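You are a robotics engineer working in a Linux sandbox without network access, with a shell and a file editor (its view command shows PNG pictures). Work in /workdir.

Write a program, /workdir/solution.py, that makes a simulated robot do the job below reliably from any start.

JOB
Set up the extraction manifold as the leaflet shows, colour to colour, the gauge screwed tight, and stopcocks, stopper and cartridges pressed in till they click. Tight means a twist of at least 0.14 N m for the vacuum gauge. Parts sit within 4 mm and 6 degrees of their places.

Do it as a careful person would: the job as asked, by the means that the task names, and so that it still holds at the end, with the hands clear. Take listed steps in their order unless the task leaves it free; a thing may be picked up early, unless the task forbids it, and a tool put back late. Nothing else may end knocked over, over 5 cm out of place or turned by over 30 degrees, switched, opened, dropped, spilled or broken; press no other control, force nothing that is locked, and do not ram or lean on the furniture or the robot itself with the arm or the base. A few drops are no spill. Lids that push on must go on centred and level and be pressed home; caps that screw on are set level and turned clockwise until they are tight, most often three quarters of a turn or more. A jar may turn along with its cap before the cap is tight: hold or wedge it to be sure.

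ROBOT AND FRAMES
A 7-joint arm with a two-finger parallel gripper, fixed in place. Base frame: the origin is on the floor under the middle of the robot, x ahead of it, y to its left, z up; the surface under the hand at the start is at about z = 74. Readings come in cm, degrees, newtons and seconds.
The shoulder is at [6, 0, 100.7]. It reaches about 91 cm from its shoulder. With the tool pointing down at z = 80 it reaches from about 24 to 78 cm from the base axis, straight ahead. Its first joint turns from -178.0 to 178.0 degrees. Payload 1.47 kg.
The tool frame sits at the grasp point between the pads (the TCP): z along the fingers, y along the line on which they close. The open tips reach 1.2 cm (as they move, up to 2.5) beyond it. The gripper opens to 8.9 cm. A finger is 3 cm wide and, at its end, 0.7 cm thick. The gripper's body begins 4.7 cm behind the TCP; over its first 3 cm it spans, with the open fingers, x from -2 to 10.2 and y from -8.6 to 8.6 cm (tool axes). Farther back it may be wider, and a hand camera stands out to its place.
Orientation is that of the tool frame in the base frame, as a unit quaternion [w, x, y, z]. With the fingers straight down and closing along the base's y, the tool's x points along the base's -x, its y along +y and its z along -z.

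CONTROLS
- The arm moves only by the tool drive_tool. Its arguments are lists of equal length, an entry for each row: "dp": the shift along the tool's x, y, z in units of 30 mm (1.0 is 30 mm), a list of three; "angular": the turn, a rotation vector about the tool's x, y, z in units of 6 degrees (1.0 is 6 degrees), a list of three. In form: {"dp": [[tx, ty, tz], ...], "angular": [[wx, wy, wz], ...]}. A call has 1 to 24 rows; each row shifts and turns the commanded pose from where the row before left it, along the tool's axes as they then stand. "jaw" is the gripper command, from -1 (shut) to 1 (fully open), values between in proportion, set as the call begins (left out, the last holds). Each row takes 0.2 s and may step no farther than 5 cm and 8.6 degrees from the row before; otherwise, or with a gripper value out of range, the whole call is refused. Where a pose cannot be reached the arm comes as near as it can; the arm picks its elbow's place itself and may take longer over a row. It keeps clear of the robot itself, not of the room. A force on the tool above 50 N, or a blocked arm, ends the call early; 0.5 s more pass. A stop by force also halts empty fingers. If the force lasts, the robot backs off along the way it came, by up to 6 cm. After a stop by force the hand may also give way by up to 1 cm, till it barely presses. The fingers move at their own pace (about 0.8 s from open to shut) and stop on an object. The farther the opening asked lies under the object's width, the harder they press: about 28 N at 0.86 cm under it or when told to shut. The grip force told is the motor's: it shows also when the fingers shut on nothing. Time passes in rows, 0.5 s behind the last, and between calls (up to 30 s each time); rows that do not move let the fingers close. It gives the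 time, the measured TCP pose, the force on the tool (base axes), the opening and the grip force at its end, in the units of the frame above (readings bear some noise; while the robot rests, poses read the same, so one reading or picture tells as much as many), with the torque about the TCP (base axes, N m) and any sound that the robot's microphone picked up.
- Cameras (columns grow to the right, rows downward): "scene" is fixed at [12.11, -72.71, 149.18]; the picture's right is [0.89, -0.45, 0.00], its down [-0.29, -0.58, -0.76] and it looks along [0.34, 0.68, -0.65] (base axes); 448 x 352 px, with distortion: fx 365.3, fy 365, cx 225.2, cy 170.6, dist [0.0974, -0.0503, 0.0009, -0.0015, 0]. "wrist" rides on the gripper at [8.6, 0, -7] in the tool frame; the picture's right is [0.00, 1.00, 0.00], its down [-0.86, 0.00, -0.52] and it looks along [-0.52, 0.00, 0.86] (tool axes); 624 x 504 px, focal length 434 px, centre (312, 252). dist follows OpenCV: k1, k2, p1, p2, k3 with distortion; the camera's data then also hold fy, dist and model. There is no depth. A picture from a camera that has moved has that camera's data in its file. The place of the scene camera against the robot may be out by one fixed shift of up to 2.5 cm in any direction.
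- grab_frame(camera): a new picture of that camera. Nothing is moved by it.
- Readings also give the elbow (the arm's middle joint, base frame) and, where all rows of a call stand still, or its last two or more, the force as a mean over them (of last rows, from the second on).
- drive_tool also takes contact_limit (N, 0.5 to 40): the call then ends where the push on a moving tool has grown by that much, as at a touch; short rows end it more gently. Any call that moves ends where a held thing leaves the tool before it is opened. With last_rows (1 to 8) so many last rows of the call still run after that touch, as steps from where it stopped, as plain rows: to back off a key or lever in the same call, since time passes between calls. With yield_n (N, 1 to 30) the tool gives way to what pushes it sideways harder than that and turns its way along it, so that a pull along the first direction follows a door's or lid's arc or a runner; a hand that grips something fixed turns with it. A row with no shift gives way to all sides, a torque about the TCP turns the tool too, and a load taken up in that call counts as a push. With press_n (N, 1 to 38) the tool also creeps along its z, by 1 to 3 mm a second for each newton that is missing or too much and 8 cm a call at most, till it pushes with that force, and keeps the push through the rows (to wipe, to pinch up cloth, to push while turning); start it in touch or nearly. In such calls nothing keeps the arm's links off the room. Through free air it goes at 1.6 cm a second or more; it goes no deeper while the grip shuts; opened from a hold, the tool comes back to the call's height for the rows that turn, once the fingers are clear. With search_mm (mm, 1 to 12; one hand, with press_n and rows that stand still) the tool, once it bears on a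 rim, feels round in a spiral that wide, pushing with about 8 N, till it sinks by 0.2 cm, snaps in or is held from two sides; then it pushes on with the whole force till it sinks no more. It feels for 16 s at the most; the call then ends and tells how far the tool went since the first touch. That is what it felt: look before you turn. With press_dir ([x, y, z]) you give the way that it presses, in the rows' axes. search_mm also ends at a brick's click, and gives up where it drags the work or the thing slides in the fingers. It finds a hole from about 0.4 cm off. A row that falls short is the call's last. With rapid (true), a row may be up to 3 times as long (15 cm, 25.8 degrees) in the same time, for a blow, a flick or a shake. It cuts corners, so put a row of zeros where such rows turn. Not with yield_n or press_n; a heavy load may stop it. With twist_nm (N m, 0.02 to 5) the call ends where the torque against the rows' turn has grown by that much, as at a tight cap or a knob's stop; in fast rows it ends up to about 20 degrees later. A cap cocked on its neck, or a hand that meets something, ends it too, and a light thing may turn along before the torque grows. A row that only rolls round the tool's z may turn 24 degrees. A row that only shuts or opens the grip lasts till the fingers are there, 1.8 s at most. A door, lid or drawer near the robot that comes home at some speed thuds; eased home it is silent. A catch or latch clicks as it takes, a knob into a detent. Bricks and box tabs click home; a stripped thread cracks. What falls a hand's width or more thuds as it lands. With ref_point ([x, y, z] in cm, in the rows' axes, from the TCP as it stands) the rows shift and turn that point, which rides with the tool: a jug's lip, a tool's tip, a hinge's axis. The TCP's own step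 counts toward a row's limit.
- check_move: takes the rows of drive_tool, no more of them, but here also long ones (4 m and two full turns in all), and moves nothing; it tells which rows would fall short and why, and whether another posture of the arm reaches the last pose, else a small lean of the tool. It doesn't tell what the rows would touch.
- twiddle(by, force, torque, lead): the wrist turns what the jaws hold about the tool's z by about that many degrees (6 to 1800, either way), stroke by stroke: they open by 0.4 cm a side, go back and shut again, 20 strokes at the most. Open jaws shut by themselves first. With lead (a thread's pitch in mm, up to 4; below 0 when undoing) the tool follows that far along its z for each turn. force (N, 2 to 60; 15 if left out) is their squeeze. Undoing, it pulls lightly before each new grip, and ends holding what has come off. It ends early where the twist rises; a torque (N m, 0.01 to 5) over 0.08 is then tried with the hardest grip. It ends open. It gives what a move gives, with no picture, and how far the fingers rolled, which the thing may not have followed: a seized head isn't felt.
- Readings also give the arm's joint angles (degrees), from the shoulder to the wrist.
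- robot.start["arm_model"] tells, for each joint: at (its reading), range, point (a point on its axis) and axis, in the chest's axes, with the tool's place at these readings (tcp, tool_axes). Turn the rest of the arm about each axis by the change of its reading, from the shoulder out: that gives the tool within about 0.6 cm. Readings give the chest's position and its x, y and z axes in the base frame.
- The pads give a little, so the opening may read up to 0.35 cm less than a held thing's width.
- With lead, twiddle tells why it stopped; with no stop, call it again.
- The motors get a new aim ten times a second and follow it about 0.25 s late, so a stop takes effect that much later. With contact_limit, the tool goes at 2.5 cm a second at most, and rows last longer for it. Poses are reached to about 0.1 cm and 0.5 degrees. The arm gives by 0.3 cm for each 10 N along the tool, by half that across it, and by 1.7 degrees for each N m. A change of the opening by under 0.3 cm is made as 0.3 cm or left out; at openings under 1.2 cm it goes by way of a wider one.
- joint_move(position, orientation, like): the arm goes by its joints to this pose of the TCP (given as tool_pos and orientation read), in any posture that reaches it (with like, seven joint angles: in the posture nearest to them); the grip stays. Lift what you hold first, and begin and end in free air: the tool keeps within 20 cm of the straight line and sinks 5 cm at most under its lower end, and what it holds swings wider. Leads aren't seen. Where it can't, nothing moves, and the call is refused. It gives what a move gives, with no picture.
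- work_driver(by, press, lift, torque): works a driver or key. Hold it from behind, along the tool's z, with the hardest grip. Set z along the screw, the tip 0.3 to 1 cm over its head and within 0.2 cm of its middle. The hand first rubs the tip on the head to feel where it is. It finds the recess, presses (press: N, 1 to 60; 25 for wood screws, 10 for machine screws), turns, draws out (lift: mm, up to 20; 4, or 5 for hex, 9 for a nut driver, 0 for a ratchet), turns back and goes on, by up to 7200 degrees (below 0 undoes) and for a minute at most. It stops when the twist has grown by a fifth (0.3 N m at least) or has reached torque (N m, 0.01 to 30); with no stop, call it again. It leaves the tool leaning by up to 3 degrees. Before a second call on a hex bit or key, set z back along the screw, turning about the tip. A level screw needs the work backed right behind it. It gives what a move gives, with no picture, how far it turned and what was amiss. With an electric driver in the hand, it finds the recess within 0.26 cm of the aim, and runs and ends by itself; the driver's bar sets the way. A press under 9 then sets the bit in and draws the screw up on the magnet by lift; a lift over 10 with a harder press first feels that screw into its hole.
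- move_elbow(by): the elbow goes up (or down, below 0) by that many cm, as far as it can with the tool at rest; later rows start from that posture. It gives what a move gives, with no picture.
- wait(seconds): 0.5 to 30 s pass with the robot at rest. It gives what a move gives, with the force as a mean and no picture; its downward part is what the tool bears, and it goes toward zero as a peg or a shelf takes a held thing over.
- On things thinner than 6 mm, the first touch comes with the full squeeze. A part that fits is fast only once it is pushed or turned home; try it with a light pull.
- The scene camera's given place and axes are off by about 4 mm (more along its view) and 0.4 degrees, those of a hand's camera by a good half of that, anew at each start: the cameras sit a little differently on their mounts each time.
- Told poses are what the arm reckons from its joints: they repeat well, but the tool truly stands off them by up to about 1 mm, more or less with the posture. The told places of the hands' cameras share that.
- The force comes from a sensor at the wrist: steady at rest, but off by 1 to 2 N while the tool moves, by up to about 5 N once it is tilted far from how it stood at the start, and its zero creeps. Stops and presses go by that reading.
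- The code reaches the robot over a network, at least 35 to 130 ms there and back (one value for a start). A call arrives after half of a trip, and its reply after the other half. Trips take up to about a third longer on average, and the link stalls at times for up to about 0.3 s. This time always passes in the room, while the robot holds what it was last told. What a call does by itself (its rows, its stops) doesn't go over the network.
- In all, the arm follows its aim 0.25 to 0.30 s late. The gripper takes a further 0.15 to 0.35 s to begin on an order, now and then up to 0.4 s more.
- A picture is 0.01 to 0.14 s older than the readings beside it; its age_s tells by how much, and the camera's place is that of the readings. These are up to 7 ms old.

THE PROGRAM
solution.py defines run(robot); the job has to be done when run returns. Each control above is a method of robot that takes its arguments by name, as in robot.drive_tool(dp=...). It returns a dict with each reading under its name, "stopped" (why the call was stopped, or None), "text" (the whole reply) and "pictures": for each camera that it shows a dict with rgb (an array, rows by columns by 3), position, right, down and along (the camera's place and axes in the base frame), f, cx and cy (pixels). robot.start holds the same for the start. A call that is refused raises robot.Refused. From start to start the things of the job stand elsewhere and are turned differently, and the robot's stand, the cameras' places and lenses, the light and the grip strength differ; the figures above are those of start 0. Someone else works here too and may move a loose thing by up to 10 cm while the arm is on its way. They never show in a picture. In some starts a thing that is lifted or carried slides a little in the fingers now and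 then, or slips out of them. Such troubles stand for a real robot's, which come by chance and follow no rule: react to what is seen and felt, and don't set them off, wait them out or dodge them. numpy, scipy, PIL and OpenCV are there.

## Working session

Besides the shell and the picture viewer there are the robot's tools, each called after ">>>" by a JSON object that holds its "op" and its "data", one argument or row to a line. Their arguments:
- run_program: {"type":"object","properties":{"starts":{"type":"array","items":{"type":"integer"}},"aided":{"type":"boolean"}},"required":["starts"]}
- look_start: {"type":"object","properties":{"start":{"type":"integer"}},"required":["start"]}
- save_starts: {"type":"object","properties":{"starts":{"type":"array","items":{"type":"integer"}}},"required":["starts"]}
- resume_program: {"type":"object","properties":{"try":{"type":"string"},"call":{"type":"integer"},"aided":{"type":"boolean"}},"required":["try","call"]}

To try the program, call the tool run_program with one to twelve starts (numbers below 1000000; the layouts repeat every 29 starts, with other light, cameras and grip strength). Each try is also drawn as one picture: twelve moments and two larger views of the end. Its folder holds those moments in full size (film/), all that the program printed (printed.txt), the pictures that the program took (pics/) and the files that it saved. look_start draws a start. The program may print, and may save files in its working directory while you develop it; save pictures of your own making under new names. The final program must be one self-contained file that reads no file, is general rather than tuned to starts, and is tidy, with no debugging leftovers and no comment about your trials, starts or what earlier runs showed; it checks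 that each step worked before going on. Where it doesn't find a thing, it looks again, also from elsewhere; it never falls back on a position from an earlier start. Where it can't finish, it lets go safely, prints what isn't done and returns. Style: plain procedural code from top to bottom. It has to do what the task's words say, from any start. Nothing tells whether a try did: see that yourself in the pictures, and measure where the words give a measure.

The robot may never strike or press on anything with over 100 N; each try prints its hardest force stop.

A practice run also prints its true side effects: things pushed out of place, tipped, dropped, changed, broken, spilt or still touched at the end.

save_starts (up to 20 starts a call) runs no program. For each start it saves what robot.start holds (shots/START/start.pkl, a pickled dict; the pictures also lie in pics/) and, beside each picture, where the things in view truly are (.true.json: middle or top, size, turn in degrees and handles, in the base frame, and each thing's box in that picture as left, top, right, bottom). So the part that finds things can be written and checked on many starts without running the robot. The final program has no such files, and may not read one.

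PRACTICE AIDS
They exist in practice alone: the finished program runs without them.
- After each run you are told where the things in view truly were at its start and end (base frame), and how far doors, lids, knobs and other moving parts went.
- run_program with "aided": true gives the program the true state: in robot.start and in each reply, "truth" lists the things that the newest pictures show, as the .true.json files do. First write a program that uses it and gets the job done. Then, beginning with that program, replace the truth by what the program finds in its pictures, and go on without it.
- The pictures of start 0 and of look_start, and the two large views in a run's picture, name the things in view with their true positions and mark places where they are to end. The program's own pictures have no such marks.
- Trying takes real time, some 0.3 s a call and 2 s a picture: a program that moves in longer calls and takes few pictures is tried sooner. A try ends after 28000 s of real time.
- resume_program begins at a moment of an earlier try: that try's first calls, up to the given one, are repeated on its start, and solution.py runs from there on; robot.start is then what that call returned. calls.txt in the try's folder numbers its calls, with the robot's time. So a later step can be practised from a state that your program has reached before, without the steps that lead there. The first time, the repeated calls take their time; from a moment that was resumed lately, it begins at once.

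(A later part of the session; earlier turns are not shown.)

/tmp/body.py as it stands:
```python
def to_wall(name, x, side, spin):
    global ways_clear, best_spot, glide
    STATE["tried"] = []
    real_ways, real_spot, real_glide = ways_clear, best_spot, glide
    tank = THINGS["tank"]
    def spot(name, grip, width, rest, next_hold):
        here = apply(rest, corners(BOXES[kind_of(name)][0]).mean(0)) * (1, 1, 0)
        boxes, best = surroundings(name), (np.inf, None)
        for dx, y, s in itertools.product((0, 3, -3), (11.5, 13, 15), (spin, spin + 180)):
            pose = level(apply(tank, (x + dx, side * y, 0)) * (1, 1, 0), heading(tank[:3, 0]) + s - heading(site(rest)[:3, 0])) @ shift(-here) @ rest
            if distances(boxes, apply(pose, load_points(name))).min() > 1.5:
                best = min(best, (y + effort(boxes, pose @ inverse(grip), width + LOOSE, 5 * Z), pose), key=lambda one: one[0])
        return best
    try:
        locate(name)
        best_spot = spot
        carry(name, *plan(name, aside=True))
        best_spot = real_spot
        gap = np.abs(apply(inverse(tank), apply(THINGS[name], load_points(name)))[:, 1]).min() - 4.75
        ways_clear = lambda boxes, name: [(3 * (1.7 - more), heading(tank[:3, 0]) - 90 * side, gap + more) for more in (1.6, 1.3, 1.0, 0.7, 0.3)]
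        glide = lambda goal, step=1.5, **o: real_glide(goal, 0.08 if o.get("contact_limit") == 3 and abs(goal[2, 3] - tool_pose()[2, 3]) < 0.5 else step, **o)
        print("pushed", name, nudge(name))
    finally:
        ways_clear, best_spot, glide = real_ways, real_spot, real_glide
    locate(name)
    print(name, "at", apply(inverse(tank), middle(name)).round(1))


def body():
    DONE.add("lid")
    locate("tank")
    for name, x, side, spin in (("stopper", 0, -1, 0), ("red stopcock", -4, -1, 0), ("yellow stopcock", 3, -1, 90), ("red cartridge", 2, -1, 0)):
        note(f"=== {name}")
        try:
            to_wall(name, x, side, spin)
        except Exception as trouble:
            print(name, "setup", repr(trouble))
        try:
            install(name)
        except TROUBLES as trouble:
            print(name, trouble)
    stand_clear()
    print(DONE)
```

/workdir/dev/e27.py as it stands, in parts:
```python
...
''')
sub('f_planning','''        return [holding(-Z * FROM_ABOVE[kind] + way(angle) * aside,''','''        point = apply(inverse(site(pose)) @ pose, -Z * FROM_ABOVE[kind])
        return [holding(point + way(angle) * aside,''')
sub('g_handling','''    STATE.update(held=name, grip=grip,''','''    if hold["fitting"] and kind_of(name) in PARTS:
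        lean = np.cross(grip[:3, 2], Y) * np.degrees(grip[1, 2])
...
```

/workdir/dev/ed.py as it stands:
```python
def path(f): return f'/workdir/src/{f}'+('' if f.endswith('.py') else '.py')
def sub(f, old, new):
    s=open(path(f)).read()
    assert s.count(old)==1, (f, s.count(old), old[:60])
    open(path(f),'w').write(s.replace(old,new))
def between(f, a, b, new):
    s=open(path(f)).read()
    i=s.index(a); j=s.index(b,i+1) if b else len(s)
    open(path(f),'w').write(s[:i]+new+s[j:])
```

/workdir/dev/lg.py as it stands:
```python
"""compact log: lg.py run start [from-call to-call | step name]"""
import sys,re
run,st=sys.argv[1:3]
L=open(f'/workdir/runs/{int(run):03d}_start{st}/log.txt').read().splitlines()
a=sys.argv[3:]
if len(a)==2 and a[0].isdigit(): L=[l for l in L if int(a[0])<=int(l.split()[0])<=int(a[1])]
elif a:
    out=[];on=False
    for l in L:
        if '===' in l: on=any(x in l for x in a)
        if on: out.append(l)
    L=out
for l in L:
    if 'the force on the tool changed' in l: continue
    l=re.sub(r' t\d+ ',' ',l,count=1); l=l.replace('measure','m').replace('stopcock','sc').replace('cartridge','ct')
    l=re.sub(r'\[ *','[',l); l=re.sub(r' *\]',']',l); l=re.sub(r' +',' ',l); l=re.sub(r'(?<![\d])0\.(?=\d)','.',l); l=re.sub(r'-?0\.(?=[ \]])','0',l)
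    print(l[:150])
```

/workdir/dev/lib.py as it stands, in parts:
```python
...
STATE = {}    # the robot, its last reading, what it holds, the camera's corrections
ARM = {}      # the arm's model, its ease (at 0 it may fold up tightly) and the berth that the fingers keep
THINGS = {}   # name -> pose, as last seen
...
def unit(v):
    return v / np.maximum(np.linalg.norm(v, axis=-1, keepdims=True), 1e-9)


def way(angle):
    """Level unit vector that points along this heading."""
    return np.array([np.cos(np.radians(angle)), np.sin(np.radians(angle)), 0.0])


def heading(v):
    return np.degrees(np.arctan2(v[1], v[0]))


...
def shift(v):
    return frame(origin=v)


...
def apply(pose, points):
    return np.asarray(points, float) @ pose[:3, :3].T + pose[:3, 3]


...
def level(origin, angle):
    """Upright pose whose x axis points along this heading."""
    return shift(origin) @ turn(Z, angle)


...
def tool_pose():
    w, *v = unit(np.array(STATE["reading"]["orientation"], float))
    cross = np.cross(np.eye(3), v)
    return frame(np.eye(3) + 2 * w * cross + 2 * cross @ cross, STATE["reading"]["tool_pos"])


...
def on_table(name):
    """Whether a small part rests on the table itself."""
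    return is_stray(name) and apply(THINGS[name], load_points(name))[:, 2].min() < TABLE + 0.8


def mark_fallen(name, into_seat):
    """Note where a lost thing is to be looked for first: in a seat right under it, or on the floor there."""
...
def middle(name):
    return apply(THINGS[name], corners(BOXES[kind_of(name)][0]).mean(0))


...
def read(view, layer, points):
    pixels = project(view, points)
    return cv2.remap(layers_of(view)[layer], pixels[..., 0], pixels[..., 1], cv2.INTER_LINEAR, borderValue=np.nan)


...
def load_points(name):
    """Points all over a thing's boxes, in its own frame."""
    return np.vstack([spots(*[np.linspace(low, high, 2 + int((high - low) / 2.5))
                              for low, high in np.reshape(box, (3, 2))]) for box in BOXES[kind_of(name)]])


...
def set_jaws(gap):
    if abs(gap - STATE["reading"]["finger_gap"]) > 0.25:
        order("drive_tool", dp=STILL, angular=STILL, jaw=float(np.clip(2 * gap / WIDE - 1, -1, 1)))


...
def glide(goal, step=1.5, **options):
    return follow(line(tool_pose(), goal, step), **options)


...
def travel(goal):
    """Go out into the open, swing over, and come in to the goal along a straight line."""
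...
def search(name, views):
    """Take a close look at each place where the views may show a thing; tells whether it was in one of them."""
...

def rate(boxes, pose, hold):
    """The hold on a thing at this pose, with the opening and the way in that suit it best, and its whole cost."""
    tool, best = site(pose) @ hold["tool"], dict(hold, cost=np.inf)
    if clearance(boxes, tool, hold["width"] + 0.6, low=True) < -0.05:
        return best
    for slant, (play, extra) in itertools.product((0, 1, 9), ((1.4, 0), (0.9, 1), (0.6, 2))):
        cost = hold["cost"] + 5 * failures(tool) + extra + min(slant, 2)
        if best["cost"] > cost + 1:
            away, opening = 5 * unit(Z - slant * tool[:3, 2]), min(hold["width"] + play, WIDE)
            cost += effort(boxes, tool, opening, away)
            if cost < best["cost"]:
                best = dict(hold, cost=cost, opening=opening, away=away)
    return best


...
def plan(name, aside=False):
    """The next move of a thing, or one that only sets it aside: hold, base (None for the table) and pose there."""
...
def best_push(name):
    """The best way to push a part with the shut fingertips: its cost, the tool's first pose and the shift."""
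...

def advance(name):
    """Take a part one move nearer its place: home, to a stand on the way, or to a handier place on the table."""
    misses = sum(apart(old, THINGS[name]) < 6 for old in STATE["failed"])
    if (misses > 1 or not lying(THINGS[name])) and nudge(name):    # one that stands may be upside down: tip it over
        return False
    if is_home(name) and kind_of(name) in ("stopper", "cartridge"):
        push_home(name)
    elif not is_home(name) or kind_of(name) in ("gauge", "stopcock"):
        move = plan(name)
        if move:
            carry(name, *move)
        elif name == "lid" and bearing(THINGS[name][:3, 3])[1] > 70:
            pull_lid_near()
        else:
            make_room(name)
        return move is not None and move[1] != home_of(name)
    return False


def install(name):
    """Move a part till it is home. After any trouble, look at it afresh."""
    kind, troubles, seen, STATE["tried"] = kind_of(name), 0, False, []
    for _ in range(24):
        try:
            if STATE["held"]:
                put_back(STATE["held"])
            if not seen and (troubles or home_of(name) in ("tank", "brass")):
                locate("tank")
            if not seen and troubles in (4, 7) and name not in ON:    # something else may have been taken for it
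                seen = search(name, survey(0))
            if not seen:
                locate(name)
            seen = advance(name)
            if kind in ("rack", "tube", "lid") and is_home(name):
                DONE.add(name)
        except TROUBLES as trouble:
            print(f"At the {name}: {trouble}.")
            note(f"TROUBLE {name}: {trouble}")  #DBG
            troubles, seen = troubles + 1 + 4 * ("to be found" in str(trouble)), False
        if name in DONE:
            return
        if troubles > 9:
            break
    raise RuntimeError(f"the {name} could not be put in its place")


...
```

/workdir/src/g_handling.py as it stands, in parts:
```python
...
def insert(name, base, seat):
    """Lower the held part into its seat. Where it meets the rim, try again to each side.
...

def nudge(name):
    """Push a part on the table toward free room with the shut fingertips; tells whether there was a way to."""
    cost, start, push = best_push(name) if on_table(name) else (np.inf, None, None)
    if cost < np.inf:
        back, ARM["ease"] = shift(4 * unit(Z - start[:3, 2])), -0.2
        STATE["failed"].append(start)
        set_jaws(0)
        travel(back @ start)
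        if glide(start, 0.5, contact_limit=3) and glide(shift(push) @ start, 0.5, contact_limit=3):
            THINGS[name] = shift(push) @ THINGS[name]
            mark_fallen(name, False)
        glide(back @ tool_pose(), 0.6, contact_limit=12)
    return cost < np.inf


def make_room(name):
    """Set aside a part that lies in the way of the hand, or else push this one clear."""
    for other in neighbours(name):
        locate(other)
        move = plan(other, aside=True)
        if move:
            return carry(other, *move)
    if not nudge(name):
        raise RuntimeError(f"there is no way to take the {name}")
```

```bash
cd /workdir; python - <<'E'
import glob,re
for f in sorted(glob.glob(f'runs/0[123]*_start*/log.txt')):
    if f[5:8] in('033','031'): continue
    L=open(f).read().splitlines()
    for i,l in enumerate(L):
        m=re.search(r'plan (.*) -> (.*) cost ([\d.]+) ease (\S+) berth (\S+) hold ([\d.]+) w([\d.]+) pitch (\S+)',l)
        if m and m[2]=='None' and (int(m[8])==55 and float(m[6])>7 or m[5]!='0.15') and m[1] not in('lid','rack'):
            out='ok'
            for k in L[i+1:]:
                if 'FORCED' in k: out='forced'; break
                if 'TROUBLE' in k: out=k.split(':',1)[1][:50]; break
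                if ' plan ' in k or '===' in k: break
            prev=any(('TROUBLE '+m[1]) in k for k in L[:i])
            print(f[5:17],l.split()[0],m[1],'->',m[2],'hold',m[6],'w',m[7],'p',m[8],'e',m[4],'b',m[5],'TR' if prev else '  ',out)
E
```

```text
021_start8/l 965 blue cartridge -> None hold 9.0 w 7.4 p 55 e 1 b 0.15    ok
021_start9/l 993 red cartridge -> None hold 9.3 w 1.6 p -10 e 0 b -0.25     the fingers met something beside the red cartridg
021_start9/l 1005 red cartridge -> None hold 9.9 w 1.6 p 10 e 0 b -0.25 TR  the fingers met something beside the red cartridg
021_start9/l 1017 red cartridge -> None hold 10.0 w 7.6 p -27 e 0 b -0.25 TR ok
024_start35/ 458 red stopcock -> None hold 12.6 w 3.7 p 55 e 0 b 0.15 TR ok
024_start38/ 920 red cartridge -> None hold 7.4 w 1.6 p -10 e 0 b -0.25     the fingers met something beside the red cartridg
024_start38/ 932 red cartridge -> None hold 8.3 w 1.6 p -10 e 0 b -0.25 TR  the fingers met something beside the red cartridg
024_start38/ 944 red cartridge -> None hold 8.9 w 1.6 p 10 e 0 b -0.25 TR  the fingers met something beside the red cartridg
024_start38/ 956 red cartridge -> None hold 9.2 w 1.6 p -10 e 0 b -0.25 TR  the fingers met something beside the red cartridg
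024_start38/ 968 red cartridge -> None hold 9.8 w 1.6 p 10 e 0 b -0.25 TR  the fingers met something beside the red cartridg
024_start38/ 980 red cartridge -> None hold 10.3 w 7.6 p -27 e 0 b -0.25 TR ok
027_start19/ 1044 red cartridge -> None hold 14.9 w 3.6 p 55 e 1 b 0.15 TR ok
028_start124 1060 blue cartridge -> None hold 8.3 w 7.4 p 55 e 1 b 0.15    ok
028_start125 842 red cartridge -> None hold 9.8 w 7.6 p -27 e 0 b -0.25     the red cartridge slipped out of the fingers
028_start126 543 stopper -> None hold 9.6 w 1.9 p -10 e 0 b -0.25 TR  the stopper was not where it had been
034_start128 543 red stopcock -> None hold 12.2 w 4.2 p 55 e 1 b 0.15    ok
034_start128 681 red cartridge -> None hold 8.5 w 7.4 p 55 e 1 b 0.15     the red cartridge slipped out of the fingers
035_start128 503 red stopcock -> None hold 10.6 w 3.8 p 55 e 1 b 0.15    ok
035_start128 667 yellow stopcock -> None hold 8.7 w 2.1 p 55 e 1 b 0.15     the fingers did not get a true hold on the yellow
035_start128 689 yellow stopcock -> None hold 12.2 w 3.8 p -35 e 0 b -0.25 TR  the fingers met something beside the yellow stopc
035_start128 708 yellow stopcock -> None hold 13.6 w 4.2 p -35 e 0 b -0.25 TR  the hand met something on its way in
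035_start128 721 yellow stopcock -> None hold 13.8 w 4.2 p 55 e 0 b -0.25 TR  the yellow stopcock slipped out of the fingers
035_start128 1243 red cartridge -> None hold 9.6 w 7.4 p 55 e 1 b 0.15     the red cartridge slipped out of the fingers
```

```bash
cd /workdir; python - <<'E'
import sys; sys.path.insert(0,'dev')
from ed import *
sub('h_steps','''def advance(name):
''','''def advance(name, troubled):
''')
sub('h_steps','''        move = plan(name)
        if move:
''','''        move = plan(name)
        if move and troubled and is_shaky(move[0]) and nudge(name):
            return False
        if move:
''')
sub('h_steps','seen = advance(name)','seen = advance(name, troubles > 0)')
sub('f_planning','''def rate(boxes, pose, hold):''','''def is_shaky(hold):
    """Whether a hold is one of the last resort: cramped, and with the fingers at a great slant."""
    return hold["cost"] > 8 and abs(hold["tool"][2, 0]) > 0.55


def rate(boxes, pose, hold):''')
between('g_handling','def nudge(name):','def make_room(name):','''def nudge(name):
    """Push a part on the table toward free room with the shut fingertips; tells whether there was a way to."""
    limits = dict(ARM)
    cost, start, push = best_push(name) if on_table(name) else (np.inf, None, None)
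    if cost == np.inf:
        ARM.update(limits)
        return False
    back, ARM["ease"] = shift(4 * unit(Z - start[:3, 2])), -0.2
    STATE["failed"].append(start)
    set_jaws(0)
    travel(back @ start)
    if glide(start, 0.5, contact_limit=3) and glide(shift(push) @ start, 0.5, contact_limit=3):
        THINGS[name] = shift(push) @ THINGS[name]
        mark_fallen(name, False)
    glide(back @ tool_pose(), 0.6, contact_limit=12)
    return True


''')
E
cat dev/ed.py; sed -n '/^def nudge/,$p' src/g_handling.py; cat dev/resume.py; cat dev/build.py
```

```text
def path(f): return f'/workdir/src/{f}'+('' if f.endswith('.py') else '.py')
def sub(f, old, new):
    s=open(path(f)).read()
    assert s.count(old)==1, (f, s.count(old), old[:60])
    open(path(f),'w').write(s.replace(old,new))
def between(f, a, b, new):
    s=open(path(f)).read()
    i=s.index(a); j=s.index(b,i+1) if b else len(s)
    open(path(f),'w').write(s[:i]+new+s[j:])
def nudge(name):
    """Push a part on the table toward free room with the shut fingertips; tells whether there was a way to."""
    limits = dict(ARM)
    cost, start, push = best_push(name) if on_table(name) else (np.inf, None, None)
    if cost == np.inf:
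        ARM.update(limits)
        return False
    back, ARM["ease"] = shift(4 * unit(Z - start[:3, 2])), -0.2
    STATE["failed"].append(start)
    set_jaws(0)
    travel(back @ start)
    if glide(start, 0.5, contact_limit=3) and glide(shift(push) @ start, 0.5, contact_limit=3):
        THINGS[name] = shift(push) @ THINGS[name]
        mark_fallen(name, False)
    glide(back @ tool_pose(), 0.6, contact_limit=12)
    return True


def make_room(name):
    """Set aside a part that lies in the way of the hand, or else push this one clear."""
    for other in neighbours(name):
        locate(other)
        move = plan(other, aside=True)
        if move:
            return carry(other, *move)
    if not nudge(name):
        raise RuntimeError(f"there is no way to take the {name}")
"""resume.py run start call body.py : builds solution.py = src + state of that moment + body (defines body())"""
import sys,pickle,base64,subprocess,glob,os
run,st,call,body=sys.argv[1:5]
f=[g for g in sorted(glob.glob(f'/workdir/runs/{int(run):03d}_start{st}/v*.pkl')) if int(g[-8:-4])<=int(call)][-1]
d=pickle.load(open(f,'rb'))
sys.path.insert(0,'/workdir/dev')
from common import *
reset(int(st))
def plain(x):
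    if isinstance(x,np.ndarray): return ('arr',x.tolist())
    if isinstance(x,dict): return {k:plain(v) for k,v in x.items()}
    if isinstance(x,list): return [plain(v) for v in x]
    if isinstance(x,np.generic): return x.item()
    return x
blob=repr(plain(dict(things=d['things'],on=d['on'],done=list(d['done']),state=d['state'],arm=dict(ARM))))
open('/tmp/tail.py','w').write(f'''
def unplain(x):
    if isinstance(x,tuple) and x and x[0]=='arr': return np.array(x[1])
    if isinstance(x,dict): return {{k:unplain(v) for k,v in x.items()}}
    if isinstance(x,list): return [unplain(v) for v in x]
    return x
def run(robot):
    d=unplain({blob})
    THINGS.update(d['things']); ON.update(d['on']); DONE.update(d['done']); STATE.update(d['state']); ARM.update(d['arm'])
    STATE.update(robot=robot,reading=robot.start)
    order("wait",seconds=0.5)
    body()
'''+open(body).read())
subprocess.run([sys.executable,'/workdir/dev/build.py','/tmp/tail.py'])
print(f)
import sys,glob,re
final='--final' in sys.argv
extra=[a for a in sys.argv[1:] if not a.startswith('--')]
src=''.join(open(f).read() for f in sorted(glob.glob('/workdir/src/[a-z]_*.py')))
open('/workdir/dev/lib.py','w').write(src)
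if '--lib' not in sys.argv:
    if final: src=''.join(l for l in src.splitlines(True) if not l.rstrip().endswith('#DBG'))
    open('/workdir/solution.py','w').write(src+''.join(open(e).read() for e in extra))
    print(len(src.splitlines()),'lines')
```

```bash
cd /workdir; cat src/c_vision.py
```

```text
# ---------------------------------------------------------------- pictures

def told_camera(picture):
    return frame(np.array([picture["right"], picture["down"], picture["along"]]).T, picture["position"])


def fingertip(gap):
    """How far the fingers reach beyond the grasp point at this opening."""
    return np.interp(gap, [2.4, 4.0, 6.0, 7.5, 8.9], [2.5, 2.42, 2.15, 1.8, 1.2])


def make_view(picture):
    """A wrist picture with its white balanced, where it was taken, and what the hand hides in it."""
    rgb = picture["rgb"].astype(np.float32)
    lens = np.array([[picture["f"], 0, picture["cx"] - 0.5], [0, picture["f"], picture["cy"] - 0.5], [0, 0, 1]])
    if picture.get("dist") is not None:
        rgb = cv2.undistort(rgb, lens, np.array(picture["dist"], float))
    sample = rgb[::6, ::6].reshape(-1, 3)
    plain = sample[(np.ptp(sample, axis=1) < 0.3 * sample.max(1)) & (sample.min(1) > 40) & (sample.max(1) < 245)]
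    if len(plain) > 100:
        rgb /= np.median(plain / plain.mean(1, keepdims=True), axis=0).astype(np.float32)
    tool, rotation = tool_pose(), told_camera(picture)[:3, :3]
    lever = rotation @ STATE["mount"][:3, :3].T @ STATE["mount"][:3, 3]
    view = dict(rgb=rgb, lens=lens, tool=tool, told=frame(rotation, tool[:3, 3] + lever))
    gap = STATE["reading"]["finger_gap"]
    inner, tip = gap / 2 - 0.2, fingertip(gap)
    hulls = [apply(tool, corners((-1.8, 1.8, side * inner, side * (inner + thick), tip - 5.5, end)))
             for side in (-1, 1) for thick, end in ((1.2, tip + 0.3), (1.9, tip - 0.6), (4.0, tip - 3.0))]
    if STATE["held"]:
        hulls += [apply(tool @ STATE["grip"], corners(box)) for box in BOXES[kind_of(STATE["held"])]]
    view["fingers"] = stack([(tool, (-1.6, 1.6, side * (gap / 2 + 0.1), side * (gap / 2 + 1.3), tip - 6, tip))
                             for side in (-1, 1)])
    view["hidden"] = np.uint8(np.any([shadow(view, points) for points in hulls], axis=0))
    return view


def camera_of(view):
    return view["told"] @ STATE["correction"]


def project(view, points):
    seen = apply(inverse(camera_of(view)), points) @ view["lens"].T
    return (seen[..., :2] / np.maximum(seen[..., 2:], 0.5)).astype(np.float32)


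def shadow(view, points):
    """The pixels that the hull of these points covers."""
    hull = cv2.convexHull(np.int32(8 * project(view, points)))
    return cv2.fillConvexPoly(np.zeros(view["rgb"].shape[:2], np.uint8), hull, 1, shift=3) > 0


def at_height(view, pixel, z):
    """The point at this height that a pixel shows, or None."""
    camera = camera_of(view)
    ray = unit(camera[:3, :3] @ np.linalg.solve(view["lens"], [*pixel, 1.0]))
    return camera[:3, 3] + ray * (z - camera[2, 3]) / ray[2] if ray[2] < -0.4 else None


def layers_of(view):
    """Maps of each colour, brightness, plain ground, dark and white spots; blank where the hand is."""
    if "layers" not in view:
        rgb = cv2.GaussianBlur(view["rgb"], (0, 0), 0.6)
        hue, saturation, _ = cv2.split(cv2.cvtColor(rgb, cv2.COLOR_RGB2HSV))
        vivid = np.clip((saturation - 0.22) / 0.12, 0, 1) * np.clip((np.ptp(rgb, axis=2) - 8) / 6, 0, 1)
        layers = {colour: vivid * np.clip((26 - np.abs(wrap(hue - angle))) / 8, 0, 1)
                  for colour, angle in HUES.items()}
        light = np.log(rgb.mean(2) + 4)
        scale = view["lens"][0, 0] / max(camera_of(view)[2, 3] - TABLE - 2, 12)
        small, large = (np.ones((int(size * scale) | 1,) * 2, np.uint8) for size in (2.4, 5.0))
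        coarse = cv2.medianBlur(np.uint8(45 * light[::4, ::4]), int(2 * scale) | 1)
        usual = cv2.resize(coarse, light.shape[::-1]).astype(np.float32) / 45
        layers.update(light=light, vivid=vivid, pale=np.clip((light - usual - 0.15) / 0.15, -1, 1 - 2 * vivid),
                      plain=np.clip((0.4 - np.abs(light - usual)) / 0.15, 0, 1) * (1 - vivid),
                      dark=cv2.morphologyEx(light, cv2.MORPH_BLACKHAT, small) / 0.9,
                      white=cv2.morphologyEx(light, cv2.MORPH_TOPHAT, large) / 0.8 * (1 - vivid))
        view["layers"] = {key: np.where(view["hidden"] * (key != "vivid"), np.nan, layer).astype(np.float32)
                          for key, layer in layers.items()}
    return view["layers"]


def read(view, layer, points):
    pixels = project(view, points)
    return cv2.remap(layers_of(view)[layer], pixels[..., 0], pixels[..., 1], cv2.INTER_LINEAR, borderValue=np.nan)


# ---------------------------------------------------------------- finding things

def blobs(view, layer, smallest, largest, z):
    """The middles of a layer's blobs that, at this height, have an area in this range."""
    camera, found = camera_of(view), []
    for threshold in (0.5, 0.85):
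        _, _, stats, centres = cv2.connectedComponentsWithStats(np.uint8(layers_of(view)[layer] > threshold))
        for area, centre in zip(stats[1:, 4], centres[1:]):
            point = at_height(view, centre, z) if area > 5 else None
            if point is not None and all(np.linalg.norm(point - other) > 0.3 for other in found):
                depth = (point - camera[:3, 3]) @ camera[:3, 2]
                if smallest < area * (depth / view["lens"][0, 0]) ** 2 < largest:
                    found.append(point)
    return found


def match(views, tests, anchor, floor, guesses):
    """How well the views show a template on this floor, 0 to 1, for each guess (x, y, heading) of its anchor."""
    least, total = np.ones(len(guesses)), np.zeros(len(guesses))
    for layer, points, *rest in tests:
        alive = least > 0.15
        if not alive.any():
            break
        spin, origin = np.exp(1j * np.radians(guesses[alive, 2:])), guesses[alive, :1] + 1j * guesses[alive, 1:2]

        def values(points):
            flat = origin + spin * (points[:, 0] - anchor[0] + 1j * (points[:, 1] - anchor[1]))
            world = np.stack([flat.real, flat.imag, np.broadcast_to(floor + points[:, 2], flat.shape)], -1)
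            return np.hstack([read(view, layer, world) for view in views])

        passed = values(points)
        if layer == "light":
            passed = np.clip(1 + (passed - values(rest[0]) - np.log(rest[1])) / abs(0.5 * np.log(rest[1])), 0, 1)
        elif rest:
            passed = 1 - passed
        share = np.nansum(passed, 1) / np.maximum(np.isfinite(passed).sum(1), 0.9 * len(points))
        least[alive] = np.minimum(least[alive], share)
        total[alive] += share
    return 0.75 * least + 0.25 * total / len(tests)


def best_match(views, tests, anchor, point, leeway, headings):
    """The template's best score and frame with its anchor near this point."""
    steps, floor = np.linspace(-1, 1, 5), point[2] - anchor[2]
    guesses = spots(point[0] + leeway * steps, point[1] + leeway * steps, headings)
    spread = np.array([leeway / 2, leeway / 2, headings[1] - headings[0]])
    for _ in range(3):
        scores = match(views, tests, anchor, floor, guesses)
        best = guesses[scores.argmax()]
        if scores.max() < 0.25:
            break
        near = (scores > scores.max() - 0.02) & (np.abs(guesses - best) <= 2 * spread).all(1)
        best = guesses[near].mean(0)
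        guesses, spread = best + spots(steps, steps, steps) * spread, spread / 2
    return scores.max(), level((best[0], best[1], floor), best[2]) @ shift((-anchor[0], -anchor[1], 0))


def find(views, name, near=None, floor=TABLE, least=0.55):
    """The likeliest poses of a thing in the views, best first. What is known as another thing is left out."""
    others, found = opaque(root_of(name), *riders_of(root_of(name))), []
    for (layer, smallest, largest, anchor, leeway), tests, own in templates(name):
        doubtful = lying(own) and floor > TABLE or kind_of(name) == "tube"    # its pale ends may not show
        tests = tests[:2] if doubtful else tests
        points = np.vstack([test[1] for test in tests])
        step = np.clip(25 / np.linalg.norm((points - anchor)[:, :2], axis=1).max(), 2, 10)
        for view in views:
            for point in blobs(view, layer, smallest, largest, floor + anchor[2]):
                if near is not None and np.linalg.norm((point - near)[:2]) > MOVED + np.hypot(*anchor[:2]):
                    continue
                eye = camera_of(view)[:3, 3]
                if doubtful and floor != max(floors(point, 1.5 * (floor > TABLE))):
                    continue
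                if not in_sight(others, eye, [point + 1.3 * unit(point - eye) * (name == "gauge")]).all():
                    continue
                score, pose = best_match([view], tests, anchor, point, leeway, np.arange(0, 360, step))
                if score < least:
                    continue
                scores, point = [score], apply(pose, anchor)
                for other in views:
                    if (other is not view and np.isfinite(read(other, "light", apply(pose, points)[None])).all()
                            and in_sight(others, camera_of(other)[:3, 3], [point]).all()):
                        scores.append(best_match([other], tests, anchor, point, 0.3,
                                                 heading(pose[:3, 0]) + step * np.arange(-1, 2))[0])
                if np.mean(scores) > least:
                    found += [((sum(scores) + 0.5) / (len(scores) + 1) + 0.2 * score, turned(pose, anchor, spin) @ own)
                              for spin in (0, 180)[:1 + doubtful]]
    STATE["found"] = found  #DBG
    poses = []
    for _, pose in sorted(found, key=lambda one: -one[0]):
        if all(apart(pose, better) > 1.5 for better in poses):
            poses.append(pose)
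    return poses[:3]


def find_leaflet(views):
    """The leaflet stands behind the tank; its lower edge is a long white line on the table."""
    along = np.linspace(-20, 20, 15)
    tests = [("light", spots(along, 0.5, 0.9), spots(along, -1.2, 0), 1.3),
             ("light", spots([-20, -19, 19, 20], 0.6, 1.0), spots([-22.5, -23.5, 22.5, 23.5], 0, 0), 1.3)]
    tank = THINGS["tank"]
    tries = [best_match(views, tests, (0, 0, 0), apply(tank, (x, y, 0)), 2.0,
                        heading(tank[:3, 0]) + np.arange(-24, 25, 3))
             for x in range(-15, 16, 5) for y in range(10, 41, 5)]
    score, pose = max(tries, key=lambda one: one[0])
    return [pose] if score > 0.55 else []


# ---------------------------------------------------------------- measuring things

def outline(form, sizes, eye):
    """Points on a form's edges as seen from the eye, the way the edge runs there, and the way out."""
    spokes = circle(0, 0, 1, 24)
    around = np.cross(Z, spokes)
    if form == "ring":
        shown = slice(None, None, 1 if sizes[0] > 0.6 else 2) if unit(eye)[2] > 0.25 else slice(0)
        return sizes[0] * spokes[shown], around[shown], spokes[shown]
    if form == "plate":
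        length, width = sizes
        long = spots(np.arange(1 - length, length - 0.9, 0.5), [-width, width], 0)
        short = spots([-length, length], np.arange(1 - width, width - 0.9, 0.5), 0)
        outward = np.r_[np.sign(long * Y), np.sign(short * X)]
        return np.r_[long, short], np.cross(Z, outward), outward
    if form == "arc":    # the near part of a rim, or with a negative radius the far part
        z, radius, up = sizes
        shown = spokes @ way(heading(eye)) > 0.65
        return radius * spokes[shown] + Z * z, around[shown], np.tile(up * Z, (shown.sum(), 1))
    low, high, radius = sizes
    graze = radius / max(np.hypot(*eye[:2]), radius)
    facing = spokes @ way(heading(eye)) - graze
    sides = np.array([way(heading(eye) + side * np.degrees(np.arccos(graze))) for side in (-1, 1)])
    heights = np.linspace(low + 0.08 + 0.2 * (form == "pin"), high - 0.08, max(3, int((high - low) / 0.25)))
    pieces = [(radius * sides + Z * z, np.array([Z, Z]), sides) for z in heights]
    ends = {"sides": [], "pin": [(low, -1, 0.12)]}.get(form, [(low, -1, radius), (high, 1, radius)])
    for z, up, rim in ends:
        shown = facing < -0.2 if form != "sleeve" and (eye[2] - z) * up > 0 else facing > 0.2
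        shown &= (rim > 0.3) | (np.abs(facing) > 0.7) & (np.arange(24) % (1 if form == "pin" else 2) == 0)
        pieces.append((rim * spokes[shown] + Z * z, around[shown], up * Z + spokes[shown] * (form != "sleeve")))
    return [np.concatenate(column) for column in zip(*pieces)]


def behind_body(points, eye, low, radius):
    """Which points a part's own round body hides from the eye, all in the part's frame."""
    rays = points[:, None] + unit(eye - points)[:, None] * np.arange(0.1, 3, 0.15)[:, None]
    return ((np.hypot(rays[..., 0], rays[..., 1]) < radius - 0.04) & (rays[..., 2] > low) & (rays[..., 2] < 0)).any(1)


def trace(view, name, shape, pose, reach):
    """Look across each edge: its points in sight, their normals, how far off and how sharp it is, and which show."""
    eye, pieces = camera_of(view)[:3, 3], []
    for form, place, sizes, weights in shape:
        here = pose @ place
        points, runs, outward = outline(form, sizes, apply(inverse(here), eye))
        pieces.append([apply(here, points + 0.05 * step) for step in (0, runs, outward)]
                      + [np.tile(weights, (len(points), 1)), np.full(len(points), 5.0 if form == "plate" else 1.0)])
    points, ahead, outside, weights, stretch = [np.concatenate(column) for column in zip(*pieces)]
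    if kind_of(name) in PARTS:
        radius, body, _ = PARTS[kind_of(name)]
        free = ~behind_body(apply(inverse(pose), points), apply(inverse(pose), eye), -body, radius)
        points, ahead, outside, weights, stretch = [one[free] for one in (points, ahead, outside, weights, stretch)]
    if len(points) == 0:
        return points, np.zeros((0, 2)), np.zeros(0), np.zeros(0), np.zeros(0, bool)
    pixels = project(view, points)
    runs = unit(project(view, ahead) - pixels)
    normals = runs[:, ::-1] * [1, -1]
    normals *= np.sign(np.sum(normals * (project(view, outside) - pixels), 1, keepdims=True))
    steps = np.arange(-reach - 3, reach + 3.1, 0.5)
    across = pixels[:, None] + steps[:, None] * normals[:, None]
    profile = 0
    for along in np.linspace(-1, 1, 5):
        grid = (across + (along * stretch[:, None] * runs)[:, None]).astype(np.float32)
        profile += cv2.remap(view["rgb"], grid[..., 0], grid[..., 1], cv2.INTER_LINEAR,
                             borderMode=cv2.BORDER_REPLICATE) / 5
    fall = -2 * gaussian_filter1d(np.einsum("nsc,nc->ns", profile, weights), 1.6, order=1)
    if name == STATE["held"] and kind_of(name) in PARTS:    # the fingers shade it
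        fall *= np.clip(100 / profile.mean((1, 2)), 1, 4)[:, None]
    rows = np.arange(len(points))
    peak = 5 + (fall / (1 + (steps / (1.5 * reach)) ** 2))[:, 5:-5].argmax(1)
    before, top, after = fall[rows, peak - 1], fall[rows, peak], fall[rows, peak + 1]
    offset = steps[peak] + np.clip(0.25 * (before - after) / np.minimum(before - 2 * top + after, -1e-6), -1, 1)
    sharp = np.clip((top * np.sqrt(stretch) - 1.2) / 3, 0, 1) * (np.abs(steps[peak]) <= reach)
    grid = across[:, [len(steps) // 2 - 4, len(steps) // 2 + 4]].astype(np.float32)
    shown = ~cv2.remap(view["hidden"] * np.uint8(name != STATE["held"]), grid[..., 0], grid[..., 1],
                       cv2.INTER_NEAREST, borderValue=1).any(1)
    shown &= in_sight(view["fingers"] if name == STATE["held"] else opaque(name, *["brass"] * (name == "tank")),
                      eye, points)
    return points[shown], normals[shown], offset[shown], sharp[shown], shown


def fit(views, name, prior, axes, spread, reaches=(8, 5, 3, 2, 2), calibrate=False):
    """Move a thing till its edges lie on those in the views; gives its pose and the share that then fits.

    spread tells how far off the prior may be: along the three axes, then in turns about them.
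    To calibrate, the camera's correction is fitted as well.
    """
    spread = np.r_[spread[:3], np.radians(spread[3:]), [0.4] * 3, np.radians([0.4] * 3)]
    shape = edges(name)
    count, change, pose, share = 12 if calibrate else 6, np.zeros(12), prior, 0.0
    for reach in reaches:
        slopes, offsets, sharps, whole = [], [], [], 0
        for view in views:
            points, normals, offset, sharp, shown = trace(view, name, shape, pose, reach)
            camera = camera_of(view)
            seen = apply(inverse(camera), points)
            pull = np.c_[normals, -np.sum(normals * seen[:, :2], 1) / seen[:, 2]] * view["lens"][0, 0] / seen[:, 2:]
            world = pull @ camera[:3, :3].T
            slopes.append(np.c_[world @ axes, np.cross(points - pose[:3, 3], world) @ axes,
                                -pull, -np.cross(seen, pull)][:, :count])
            offsets.append(offset)
            sharps.append(sharp)
            whole += len(shown) * (kind_of(name) in PARTS and lying(pose) and name != STATE["held"])
        slope, offset, sharp = np.vstack(slopes), np.concatenate(offsets), np.concatenate(sharps)
        if len(offset) < 10:
            return prior, 0.0
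        stiffness, step = np.diag(spread[:count] ** -2.0), np.zeros(count)
        for tolerance in np.geomspace(reach, max(0.6, reach / 4), 6):
            weight = sharp / (1 + ((offset - slope @ step) / tolerance) ** 2) ** 2
            step = np.linalg.solve(slope.T * weight @ slope + stiffness,
                                   slope.T * weight @ offset - stiffness @ change[:count])
        share = np.sum(sharp * (np.abs(offset - slope @ step) < 1.0)) / max(len(offset), 0.8 * whole)
        change[:count] += step
        pose = frame(cv2.Rodrigues(axes @ change[3:6])[0] @ prior[:3, :3], prior[:3, 3] + axes @ change[:3])
        if calibrate:
            STATE["correction"] = frame(cv2.Rodrigues(change[9:])[0], change[6:9])
    return pose, share


def handle_score(view, name, pose):
    """How much white a stopcock's knob, hub and handle cover in the view, less what else they cover."""
    def rod(place, low, high, radius):
        return shadow(view, apply(pose @ place, np.r_[circle(0, low, radius, 16), circle(0, high, radius, 16)]))

    layers, across = layers_of(view), shift(-1.95 * Z) @ turn(Y, 90)
    body, knob = rod(np.eye(4), -3.0, 0, 0.6), rod(across, -0.8, -0.5, 0.34)
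    handle = rod(across, 0.5, 0.95, 0.34) | rod(shift(1.08 * X), -2.55, -0.9, 0.15)
    front, back = (handle, knob) if apply(inverse(pose), camera_of(view)[:3, 3])[0] > 0 else (knob, handle)
    return np.nansum(1 - 2 * layers["vivid"][front & body]) + np.nansum(layers["pale"][(front | back) & ~body])


def handle_side(views, name, pose):
    """A stopcock's pose, spun about its axis so that its handle is where the views show it."""
    return max((pose @ turn(Z, spin) for spin in range(0, 360, 10)),
               key=lambda guess: sum(handle_score(view, name, guess) for view in views))


def freedoms(tool, name, pose):
    """The axes along and about which a thing may be off this pose, by how much, and other poses it may have."""
    kind, held = kind_of(name), name == STATE["held"]
    if held and kind in PARTS:
        aside, along = unit(np.cross(tool[:3, 1], pose[:3, 2])), pose[:3, 2]
        axes, pivot = np.array([aside, np.cross(along, aside), along]).T, shift(apply(pose, -Z))
        slides = [shift(along * slid) @ pose for slid in (-0.3, 0.3, -0.6)]
        leans = [pivot @ turn(axes[:, int(kind == "cartridge")], angle) @ inverse(pivot) @ pose
                 for angle in (-5, 5, -10, 10)]
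        if abs(tool[:3, 2] @ along) > 0.95:
            return axes, (0.06, 0.05, 0.4, 1, 0.5, 15), slides
        if kind != "cartridge":
            return axes, (0.06, 0.05, 0.4, 4, 1.5, 1), slides + leans
        if apply(inverse(pose) @ tool, STATE["mount"][:3, 3])[2] < 0:    # only its flange's top shows how it leans
            return axes, (0.06, 0.05, 0.4, 4, 0.5, 1), slides
        return axes, (0.08, 0.05, 0.4, 4, 1.5, 1), slides + leans + [shift(aside * slid) @ pose for slid in (-0.4, 0.4)]
    if held:
        return tool[:3, :3], (0.5, 0.2, 0.5, 1, 0.6, 2), [shift(-Z * slid) @ pose for slid in (0.4, 0.8)]
    if kind in PARTS and lying(pose):
        return (site(pose)[:3, :3], (0.5, 0.5, 0.06, 15, 0.2, 10),
                [pose @ shift(Z * along) for along in (-0.4, 0.4)]
                + [turned(pose, (0, 0, -PARTS[kind][1] / 2), angle) for angle in (-14, 14, 180)])
    height, lean = 0.08 if STATE["calibrated"] else 0.6, 4 if ON.get(name) == "cartridge stand" else 0.3
    return (np.eye(3), (0.5, 0.5, height, lean, lean, 15 if kind in PARTS else 3),
            [turned(pose, GAUGE_PORT, side * angle) for angle in range(2, 32, 2) for side in (-1, 1)
             if kind == "tank" or kind == "lid" and name in DONE])


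def refit(views, name, pose):
    """Fit a thing from this pose and from others round it; if that is poor, let it lean as well."""
    held = name == STATE["held"]
    pose = pose if held else at_rest(name, pose)
    axes, spread, others = freedoms(views[0]["tool"], name, pose)
    fitted, share = pose, 0.0
    for prior in [pose] + others:
        other, more = fit(views, name, prior, axes, spread)
        if more > share + 0.1 * (held and share > 0):
            fitted, share = other, more
        if share > (0.55 if name in DONE else 0.75):
            break
    if kind_of(name) == "stopcock" and not held and ON.get(name) != "lid":
        fitted, share = fit(views, name, at_rest(name, handle_side(views, name, fitted)), axes, spread, (4, 3, 2, 2))
    if 0.2 < share < 0.65 and kind_of(name) in PARTS and lying(pose) and not held:
        leaning, more = fit(views, name, fitted, axes, np.maximum(spread, (0, 0, 0.4, 0, 6, 0)))
        lowest = min(apply(leaning - fitted, [(0, 0, 0), (0, 0, -PARTS[kind_of(name)][1])])[:, 2])
        if more > share + 0.15 and lowest > -0.12:
            note(f"leaning {share:.2f}")  #DBG
            fitted, share = leaning, more
    note(f"measure {name} {share:.2f} d{((fitted - pose)[:3, 3] @ axes).round(2)} r{(pose[:3, :3] @ turn_between(pose, fitted) @ axes).round(1)} at {fitted[:3, 3].round(2)}")  #DBG
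    return fitted, share


def measure(views, name, guesses=(), least=0.45):
    """Make a thing's pose exact from its edges; tells whether enough of them were found."""
    fitted, share = max((refit(views, name, pose) for pose in guesses or [THINGS[name]]), key=lambda one: one[1])
    if name == STATE["held"] or name in ON and kind_of(name) in PARTS:    # it is hemmed in, and dim
        least -= 0.17
    if share > least:
        if name == "lid" and name in DONE:
            move_to("tank", level((*fitted[:2, 3], TABLE), heading(fitted[:3, 0])))
        move_to(name, fitted)
        if name == STATE["held"]:
            STATE["grip"] = inverse(views[0]["tool"]) @ fitted
    return share > least


# ---------------------------------------------------------------- clearance

def stack(boxes):
    """Boxes, each with its pose, as arrays of rotations, middles and half sizes."""
    boxes = [(pose, np.reshape(box, (3, 2))) for pose, box in boxes]
    return (np.reshape([pose[:3, :3] for pose, _ in boxes], (-1, 3, 3)),
            np.reshape([apply(pose, box.mean(1)) for pose, box in boxes], (-1, 1, 3)),
            np.reshape([np.ptp(box, axis=1) / 2 for _, box in boxes], (-1, 1, 3)))


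def distances(boxes, points):
    """Each point's distance from the nearest box, below zero inside it."""
    rotations, middles, halves = boxes
    beyond = np.abs((points - middles) @ rotations) - halves
    return (np.linalg.norm(np.maximum(beyond, 0), axis=2) + np.minimum(beyond.max(2), 0)).min(0, initial=99)


def in_sight(boxes, eye, points):
    """Which points no box hides from the eye."""
    rotations, middles, halves = boxes
    start, rays = (eye - middles) @ rotations, (np.asarray(points) - eye) @ rotations + 1e-9
    faces = np.array([(-halves - start) / rays, (halves - start) / rays])
    entry, leave = faces.min(0).max(2), faces.max(0).min(2)
    return ~((entry < leave) & (entry < 0.997) & (leave > 0)).any(0)


def hand_points(gap):
    """Points all over the hand in the tool frame, each with the room that it needs."""
    tip, half = fingertip(gap), gap / 2
    fingers = np.vstack([spots(np.linspace(-1.6, 1.6, 5), [half, half + 0.7], tip - np.array([0, 0.8, 1.8, 3])),
                         spots([-0.8, 0, 0.8], half + 1.3, tip - np.array([0.9, 1.8, 3]))])
    knuckle = 5.0 + 0.36 * gap
    body = np.vstack([spots([-1.4, 1.4], [half + 0.4, half + 2.0], tip - 4.2),
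                      spots([-1.4, 1.4], (half + 2.0 + knuckle) / 2, tip - 5.8),
                      spots([-1.6, 1.6], knuckle, [-5.2, -7.5]),
                      spots([-2.0, 0.6, 3.2], [1.2, 3.0, 4.8], [-5.2, -7.6, -10, -12.5, -15]),
                      spots(-5.1, 1.2, [-8.8, -11.6]), spots([5.5, 8.2, 10.5], 1.0, [-6.9, -9.5])])
    points = np.r_[fingers, body]
    room = np.r_[np.full(len(fingers), ARM["berth"]), np.full(len(body), 1.0)]
    return np.r_[points, points * (1, -1, 1)], np.r_[room, room]


def arm_points(joints):
    """Balls that cover the wrist and the forearm: their middles and radii."""
    tool, points, axes = forward(joints)
    forearm = unit(points[3] - points[5])
    balls = [(apply(tool, (0, 0, z)), 5.0) for z in (-17, -21, -25, -28)]
    balls += [(points[5] + forearm * back + axes[5] * side, 5.2) for back in (0, 6, 12) for side in (-4.5, 0, 4.5)]
    balls += [(points[5] + forearm * back, 7.5) for back in (18, 24, 30)]
    return [np.array(column) for column in zip(*balls)]


def load_points(name):
    """Points all over a thing's boxes, in its own frame."""
    return np.vstack([spots(*[np.linspace(low, high, 2 + int((high - low) / 2.5))
                              for low, high in np.reshape(box, (3, 2))]) for box in BOXES[kind_of(name)]])


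def surroundings(*leave_out):
    return stack([(pose, box) for name, pose in THINGS.items() if name not in (*leave_out, STATE["held"])
                  for box in BOXES[kind_of(name)]])


def opaque(*leave_out):
    return surroundings("tank", "table's end", *leave_out)


def room_for(boxes, points, needs=0.0, low=False):
    """The room left round these points. For work low down, the table counts only where they meet it."""
    over_table = np.min(points[:, 2] - TABLE + 0.2 - needs)
    return min(np.min(distances(boxes, points) - needs), over_table * (20 if low else 1))


def clearance(boxes, pose, gap, load=None, joints=None, low=False):
    """The room left round hand, arm and load with the tool at this pose; -9 if it cannot go there."""
    points, needs = hand_points(gap)
    room = room_for(boxes, apply(pose, points), needs, low)
    if load is not None:
        room = min(room, room_for(boxes, apply(pose, load)))
    if joints is None and room > -1:
        joints = posture(pose)
    return -9.0 if joints is None else min(room, room_for(boxes, *arm_points(joints)))
```

```bash
cd /workdir/dev; python - <<'E'
s=open('/tmp/body.py').read()
s=s.replace('''        ways_clear = lambda boxes, name: [(3 * (1.7 - more), heading(tank[:3, 0]) - 90 * side, gap + more) for more in (1.6, 1.3, 1.0, 0.7, 0.3)]''',
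'''        load, centre, angle = apply(THINGS[name], load_points(name)), middle(name), heading(tank[:3, 0]) - 90 * side
        behind = level(centre, angle) @ shift(X * (((load - centre) @ way(angle)).min() - 2.3))
        ways_clear = lambda boxes, name: [(3 * (1.7 - more), behind, gap + more) for more in (1.6, 1.3, 1.0, 0.7, 0.3)]''')
s=s.replace('''def body():
''','''def body():
    global advance
    real_advance = advance
    advance = lambda name, troubled: real_advance(name, True)
''')
open('/tmp/body.py','w').write(s)
E
python resume.py 30 128 368 /tmp/body.py
```

```text
2116 lines
/workdir/runs/030_start128/v0368.pkl
```

>>> {"op": "resume_program", "data": {
  "try": "030_start128",
  "call": 368
}}

```text
start 128: the program ran to its end; ended at 1529 s after 447 calls; force stops 0; side effects: none; picture: runs/036_start128/film.png
truly, at the start (base frame, cm): collection rack middle [9.1, 62.6, 79.6], turned -47.0 degrees; manifold lid middle [21.6, 77.8, 77.3], turned 58.0 degrees; red collection tube middle [6.0, 47.4, 79.5], turned -48.0 degrees; yellow collection tube middle [-0.8, 55.0, 79.5], turned -48.0 degrees; green collection tube middle [8.3, 44.9, 79.5], turned -48.0 degrees; blue collection tube middle [1.5, 52.5, 79.5], turned -48.0 degrees; purple collection tube middle [3.8, 49.9, 79.5], turned -48.0 degrees; red stopcock middle [42.7, 22.7, 74.5], turned -51.0 degrees; red extraction cartridge middle [35.0, 30.7, 74.9], turned -88.0 degrees; yellow stopcock middle [39.6, 14.8, 74.5], turned -125.0 degrees; yellow extraction cartridge middle [68.9, 3.4, 74.9], turned -69.0 degrees; green stopcock middle [40.8, 51.5, 74.5], turned -47.0 degrees; green extraction cartridge middle [77.0, 39.9, 74.9], turned -88.0 degrees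; blue stopcock middle [56.3, -2.8, 74.5], turned 25.0 degrees; blue extraction cartridge middle [27.7, 23.7, 74.9], turned -43.0 degrees; purple stopcock middle [65.3, 36.3, 74.5], turned 124.0 degrees
truly, at the end (base frame, cm): collection rack middle [34.9, 45.7, 80.4], turned -45.0 degrees; manifold lid middle [35.0, 45.6, 87.3], turned -45.0 degrees; red stopcock middle [28.8, 51.4, 90.1], turned -44.0 degrees; red extraction cartridge middle [28.9, 51.5, 94.9], turned 147.0 degrees; yellow stopcock middle [30.9, 49.3, 90.1], turned -46.0 degrees; yellow extraction cartridge middle [68.9, 3.4, 74.9], turned -69.0 degrees; green extraction cartridge middle [77.0, 39.9, 74.9], turned -88.0 degrees; blue stopcock middle [56.3, -2.8, 74.5], turned 25.0 degrees; blue extraction cartridge middle [27.7, 23.7, 74.9], turned -43.0 degrees; purple stopcock middle [65.3, 36.3, 74.5], turned 124.0 degrees; purple extraction cartridge middle [56.9, 38.5, 74.9], turned -74.0 degrees; blanking stopper middle [41.0, 39.6, 89.6], turned -20.0 degrees; vacuum gauge middle [47.2, 33.4, 83.3], turned -80.0 degrees; vacuum tank middle [37.3, 43.3, 80.4], turned -45.0 degrees; collection tube stand middle [3.8, 49.9, 76.0], turned -48.0 degrees; gauge stand middle [46.3, 11.0, 74.9], turned -45.0 degrees
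pushed stopper True
stopper at [ -2.9 -12.4   0.6]
pushed red stopcock True
red stopcock at [ -7.1 -13.1   0.6]
pushed yellow stopcock True
yellow stopcock at [-0.1 -8.6  0.6]
At the yellow stopcock: the yellow stopcock has turned in the fingers.
pushed red cartridge True
red cartridge at [ -1.  -13.1   0.9]
{'yellow tube', 'stopper', 'red cartridge', 'green tube', 'purple tube', 'red tube', 'lid', 'yellow stopcock', 'red stopcock', 'blue tube', 'gauge', 'rack'}
```

```bash
cd /workdir/dev; python lg.py 36 128 | grep -E "===|push|plan|TROUBLE" | cut -c1-150
```

```text
374 === stopper
378 plan stopper -> None cost 26.7 ease 1 berth .15 hold 2.6 w1.2 pitch -20 head -0 seat [24.8 37.6 74.6] 135
396 push stopper cost 7.0 [6.2 6.1 0] [[.46, .7, .55, 20.66], [.45, -.71, .54, 35.4], [.77, .0, -.64, 76.98]]
413 plan stopper -> lid cost 5.4 ease 1 berth .15 hold 4.5 w1.2 pitch 60 head 0 seat [8.5 0 6.9] 165
448 === red sc
453 plan red sc -> None cost 25.4 ease 1 berth .15 hold .9 w2.0 pitch 0 head 0 seat [22.5 40 74.6] 135
473 push red sc cost 6.7 [6.2 6.2 0] [[-.64, -.7, .3, 17.99], [-.64, .71, .3, 38.33], [-.42, .0, -.91, 77.09]]
487 push red sc cost inf 
487 plan red sc -> sc stand cost 7.7 ease 1 berth .15 hold 2.5 w1.2 pitch 60 head 0 seat [-8. 0 4.6] -105
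520 plan red sc -> lid cost .2 ease 1 berth .15 hold .0 w1.2 pitch 0 head 180 seat [-8.5 0 8.] -90
553 === yellow sc
559 plan yellow sc -> None cost 25.7 ease 1 berth .15 hold 1.3 w2.0 pitch -10 head -0 seat [28.3 38.7 74.6] -136
577 push yellow sc cost 6.7 [4.6 4.6 0] [[.46, .7, .55, 22.66], [.45, -.71, .54, 32.92], [.77, .0, -.64, 76.98]]
597 plan yellow sc -> None cost 21.0 ease 1 berth .15 hold 5.9 w2.1 pitch 40 head 180 seat [54.2 3.1 74.6] 96
620 plan yellow sc -> sc stand cost 7.5 ease 1 berth .15 hold 2.3 w1.2 pitch 60 head 0 seat [-8. 0 4.6] -105
647 plan yellow sc -> lid cost 2.7 ease 1 berth .15 hold .0 w1.2 pitch 0 head 180 seat [-5.5 0 8.] -90
668 TROUBLE yellow sc: the yellow sc has turned in the fingers
695 plan yellow sc -> lid cost 2.7 ease 1 berth .15 hold .0 w1.2 pitch 0 head 180 seat [-5.5 0 8.] -90
728 === red ct
733 plan red ct -> None cost 27.8 ease 1 berth .15 hold 3.6 w1.6 pitch -35 head -0 seat [27.8 34.4 75.] 135
754 push red ct cost 6.8 [6.4 6.3 0] [[.46, .7, .55, 21.23], [.45, -.71, .54, 33.13], [.77, .0, -.64, 76.98]]
773 plan red ct -> red sc cost 4.6 ease 1 berth .15 hold 4.0 w1.6 pitch 52 head 0 seat [0 0 6.6] -15
```

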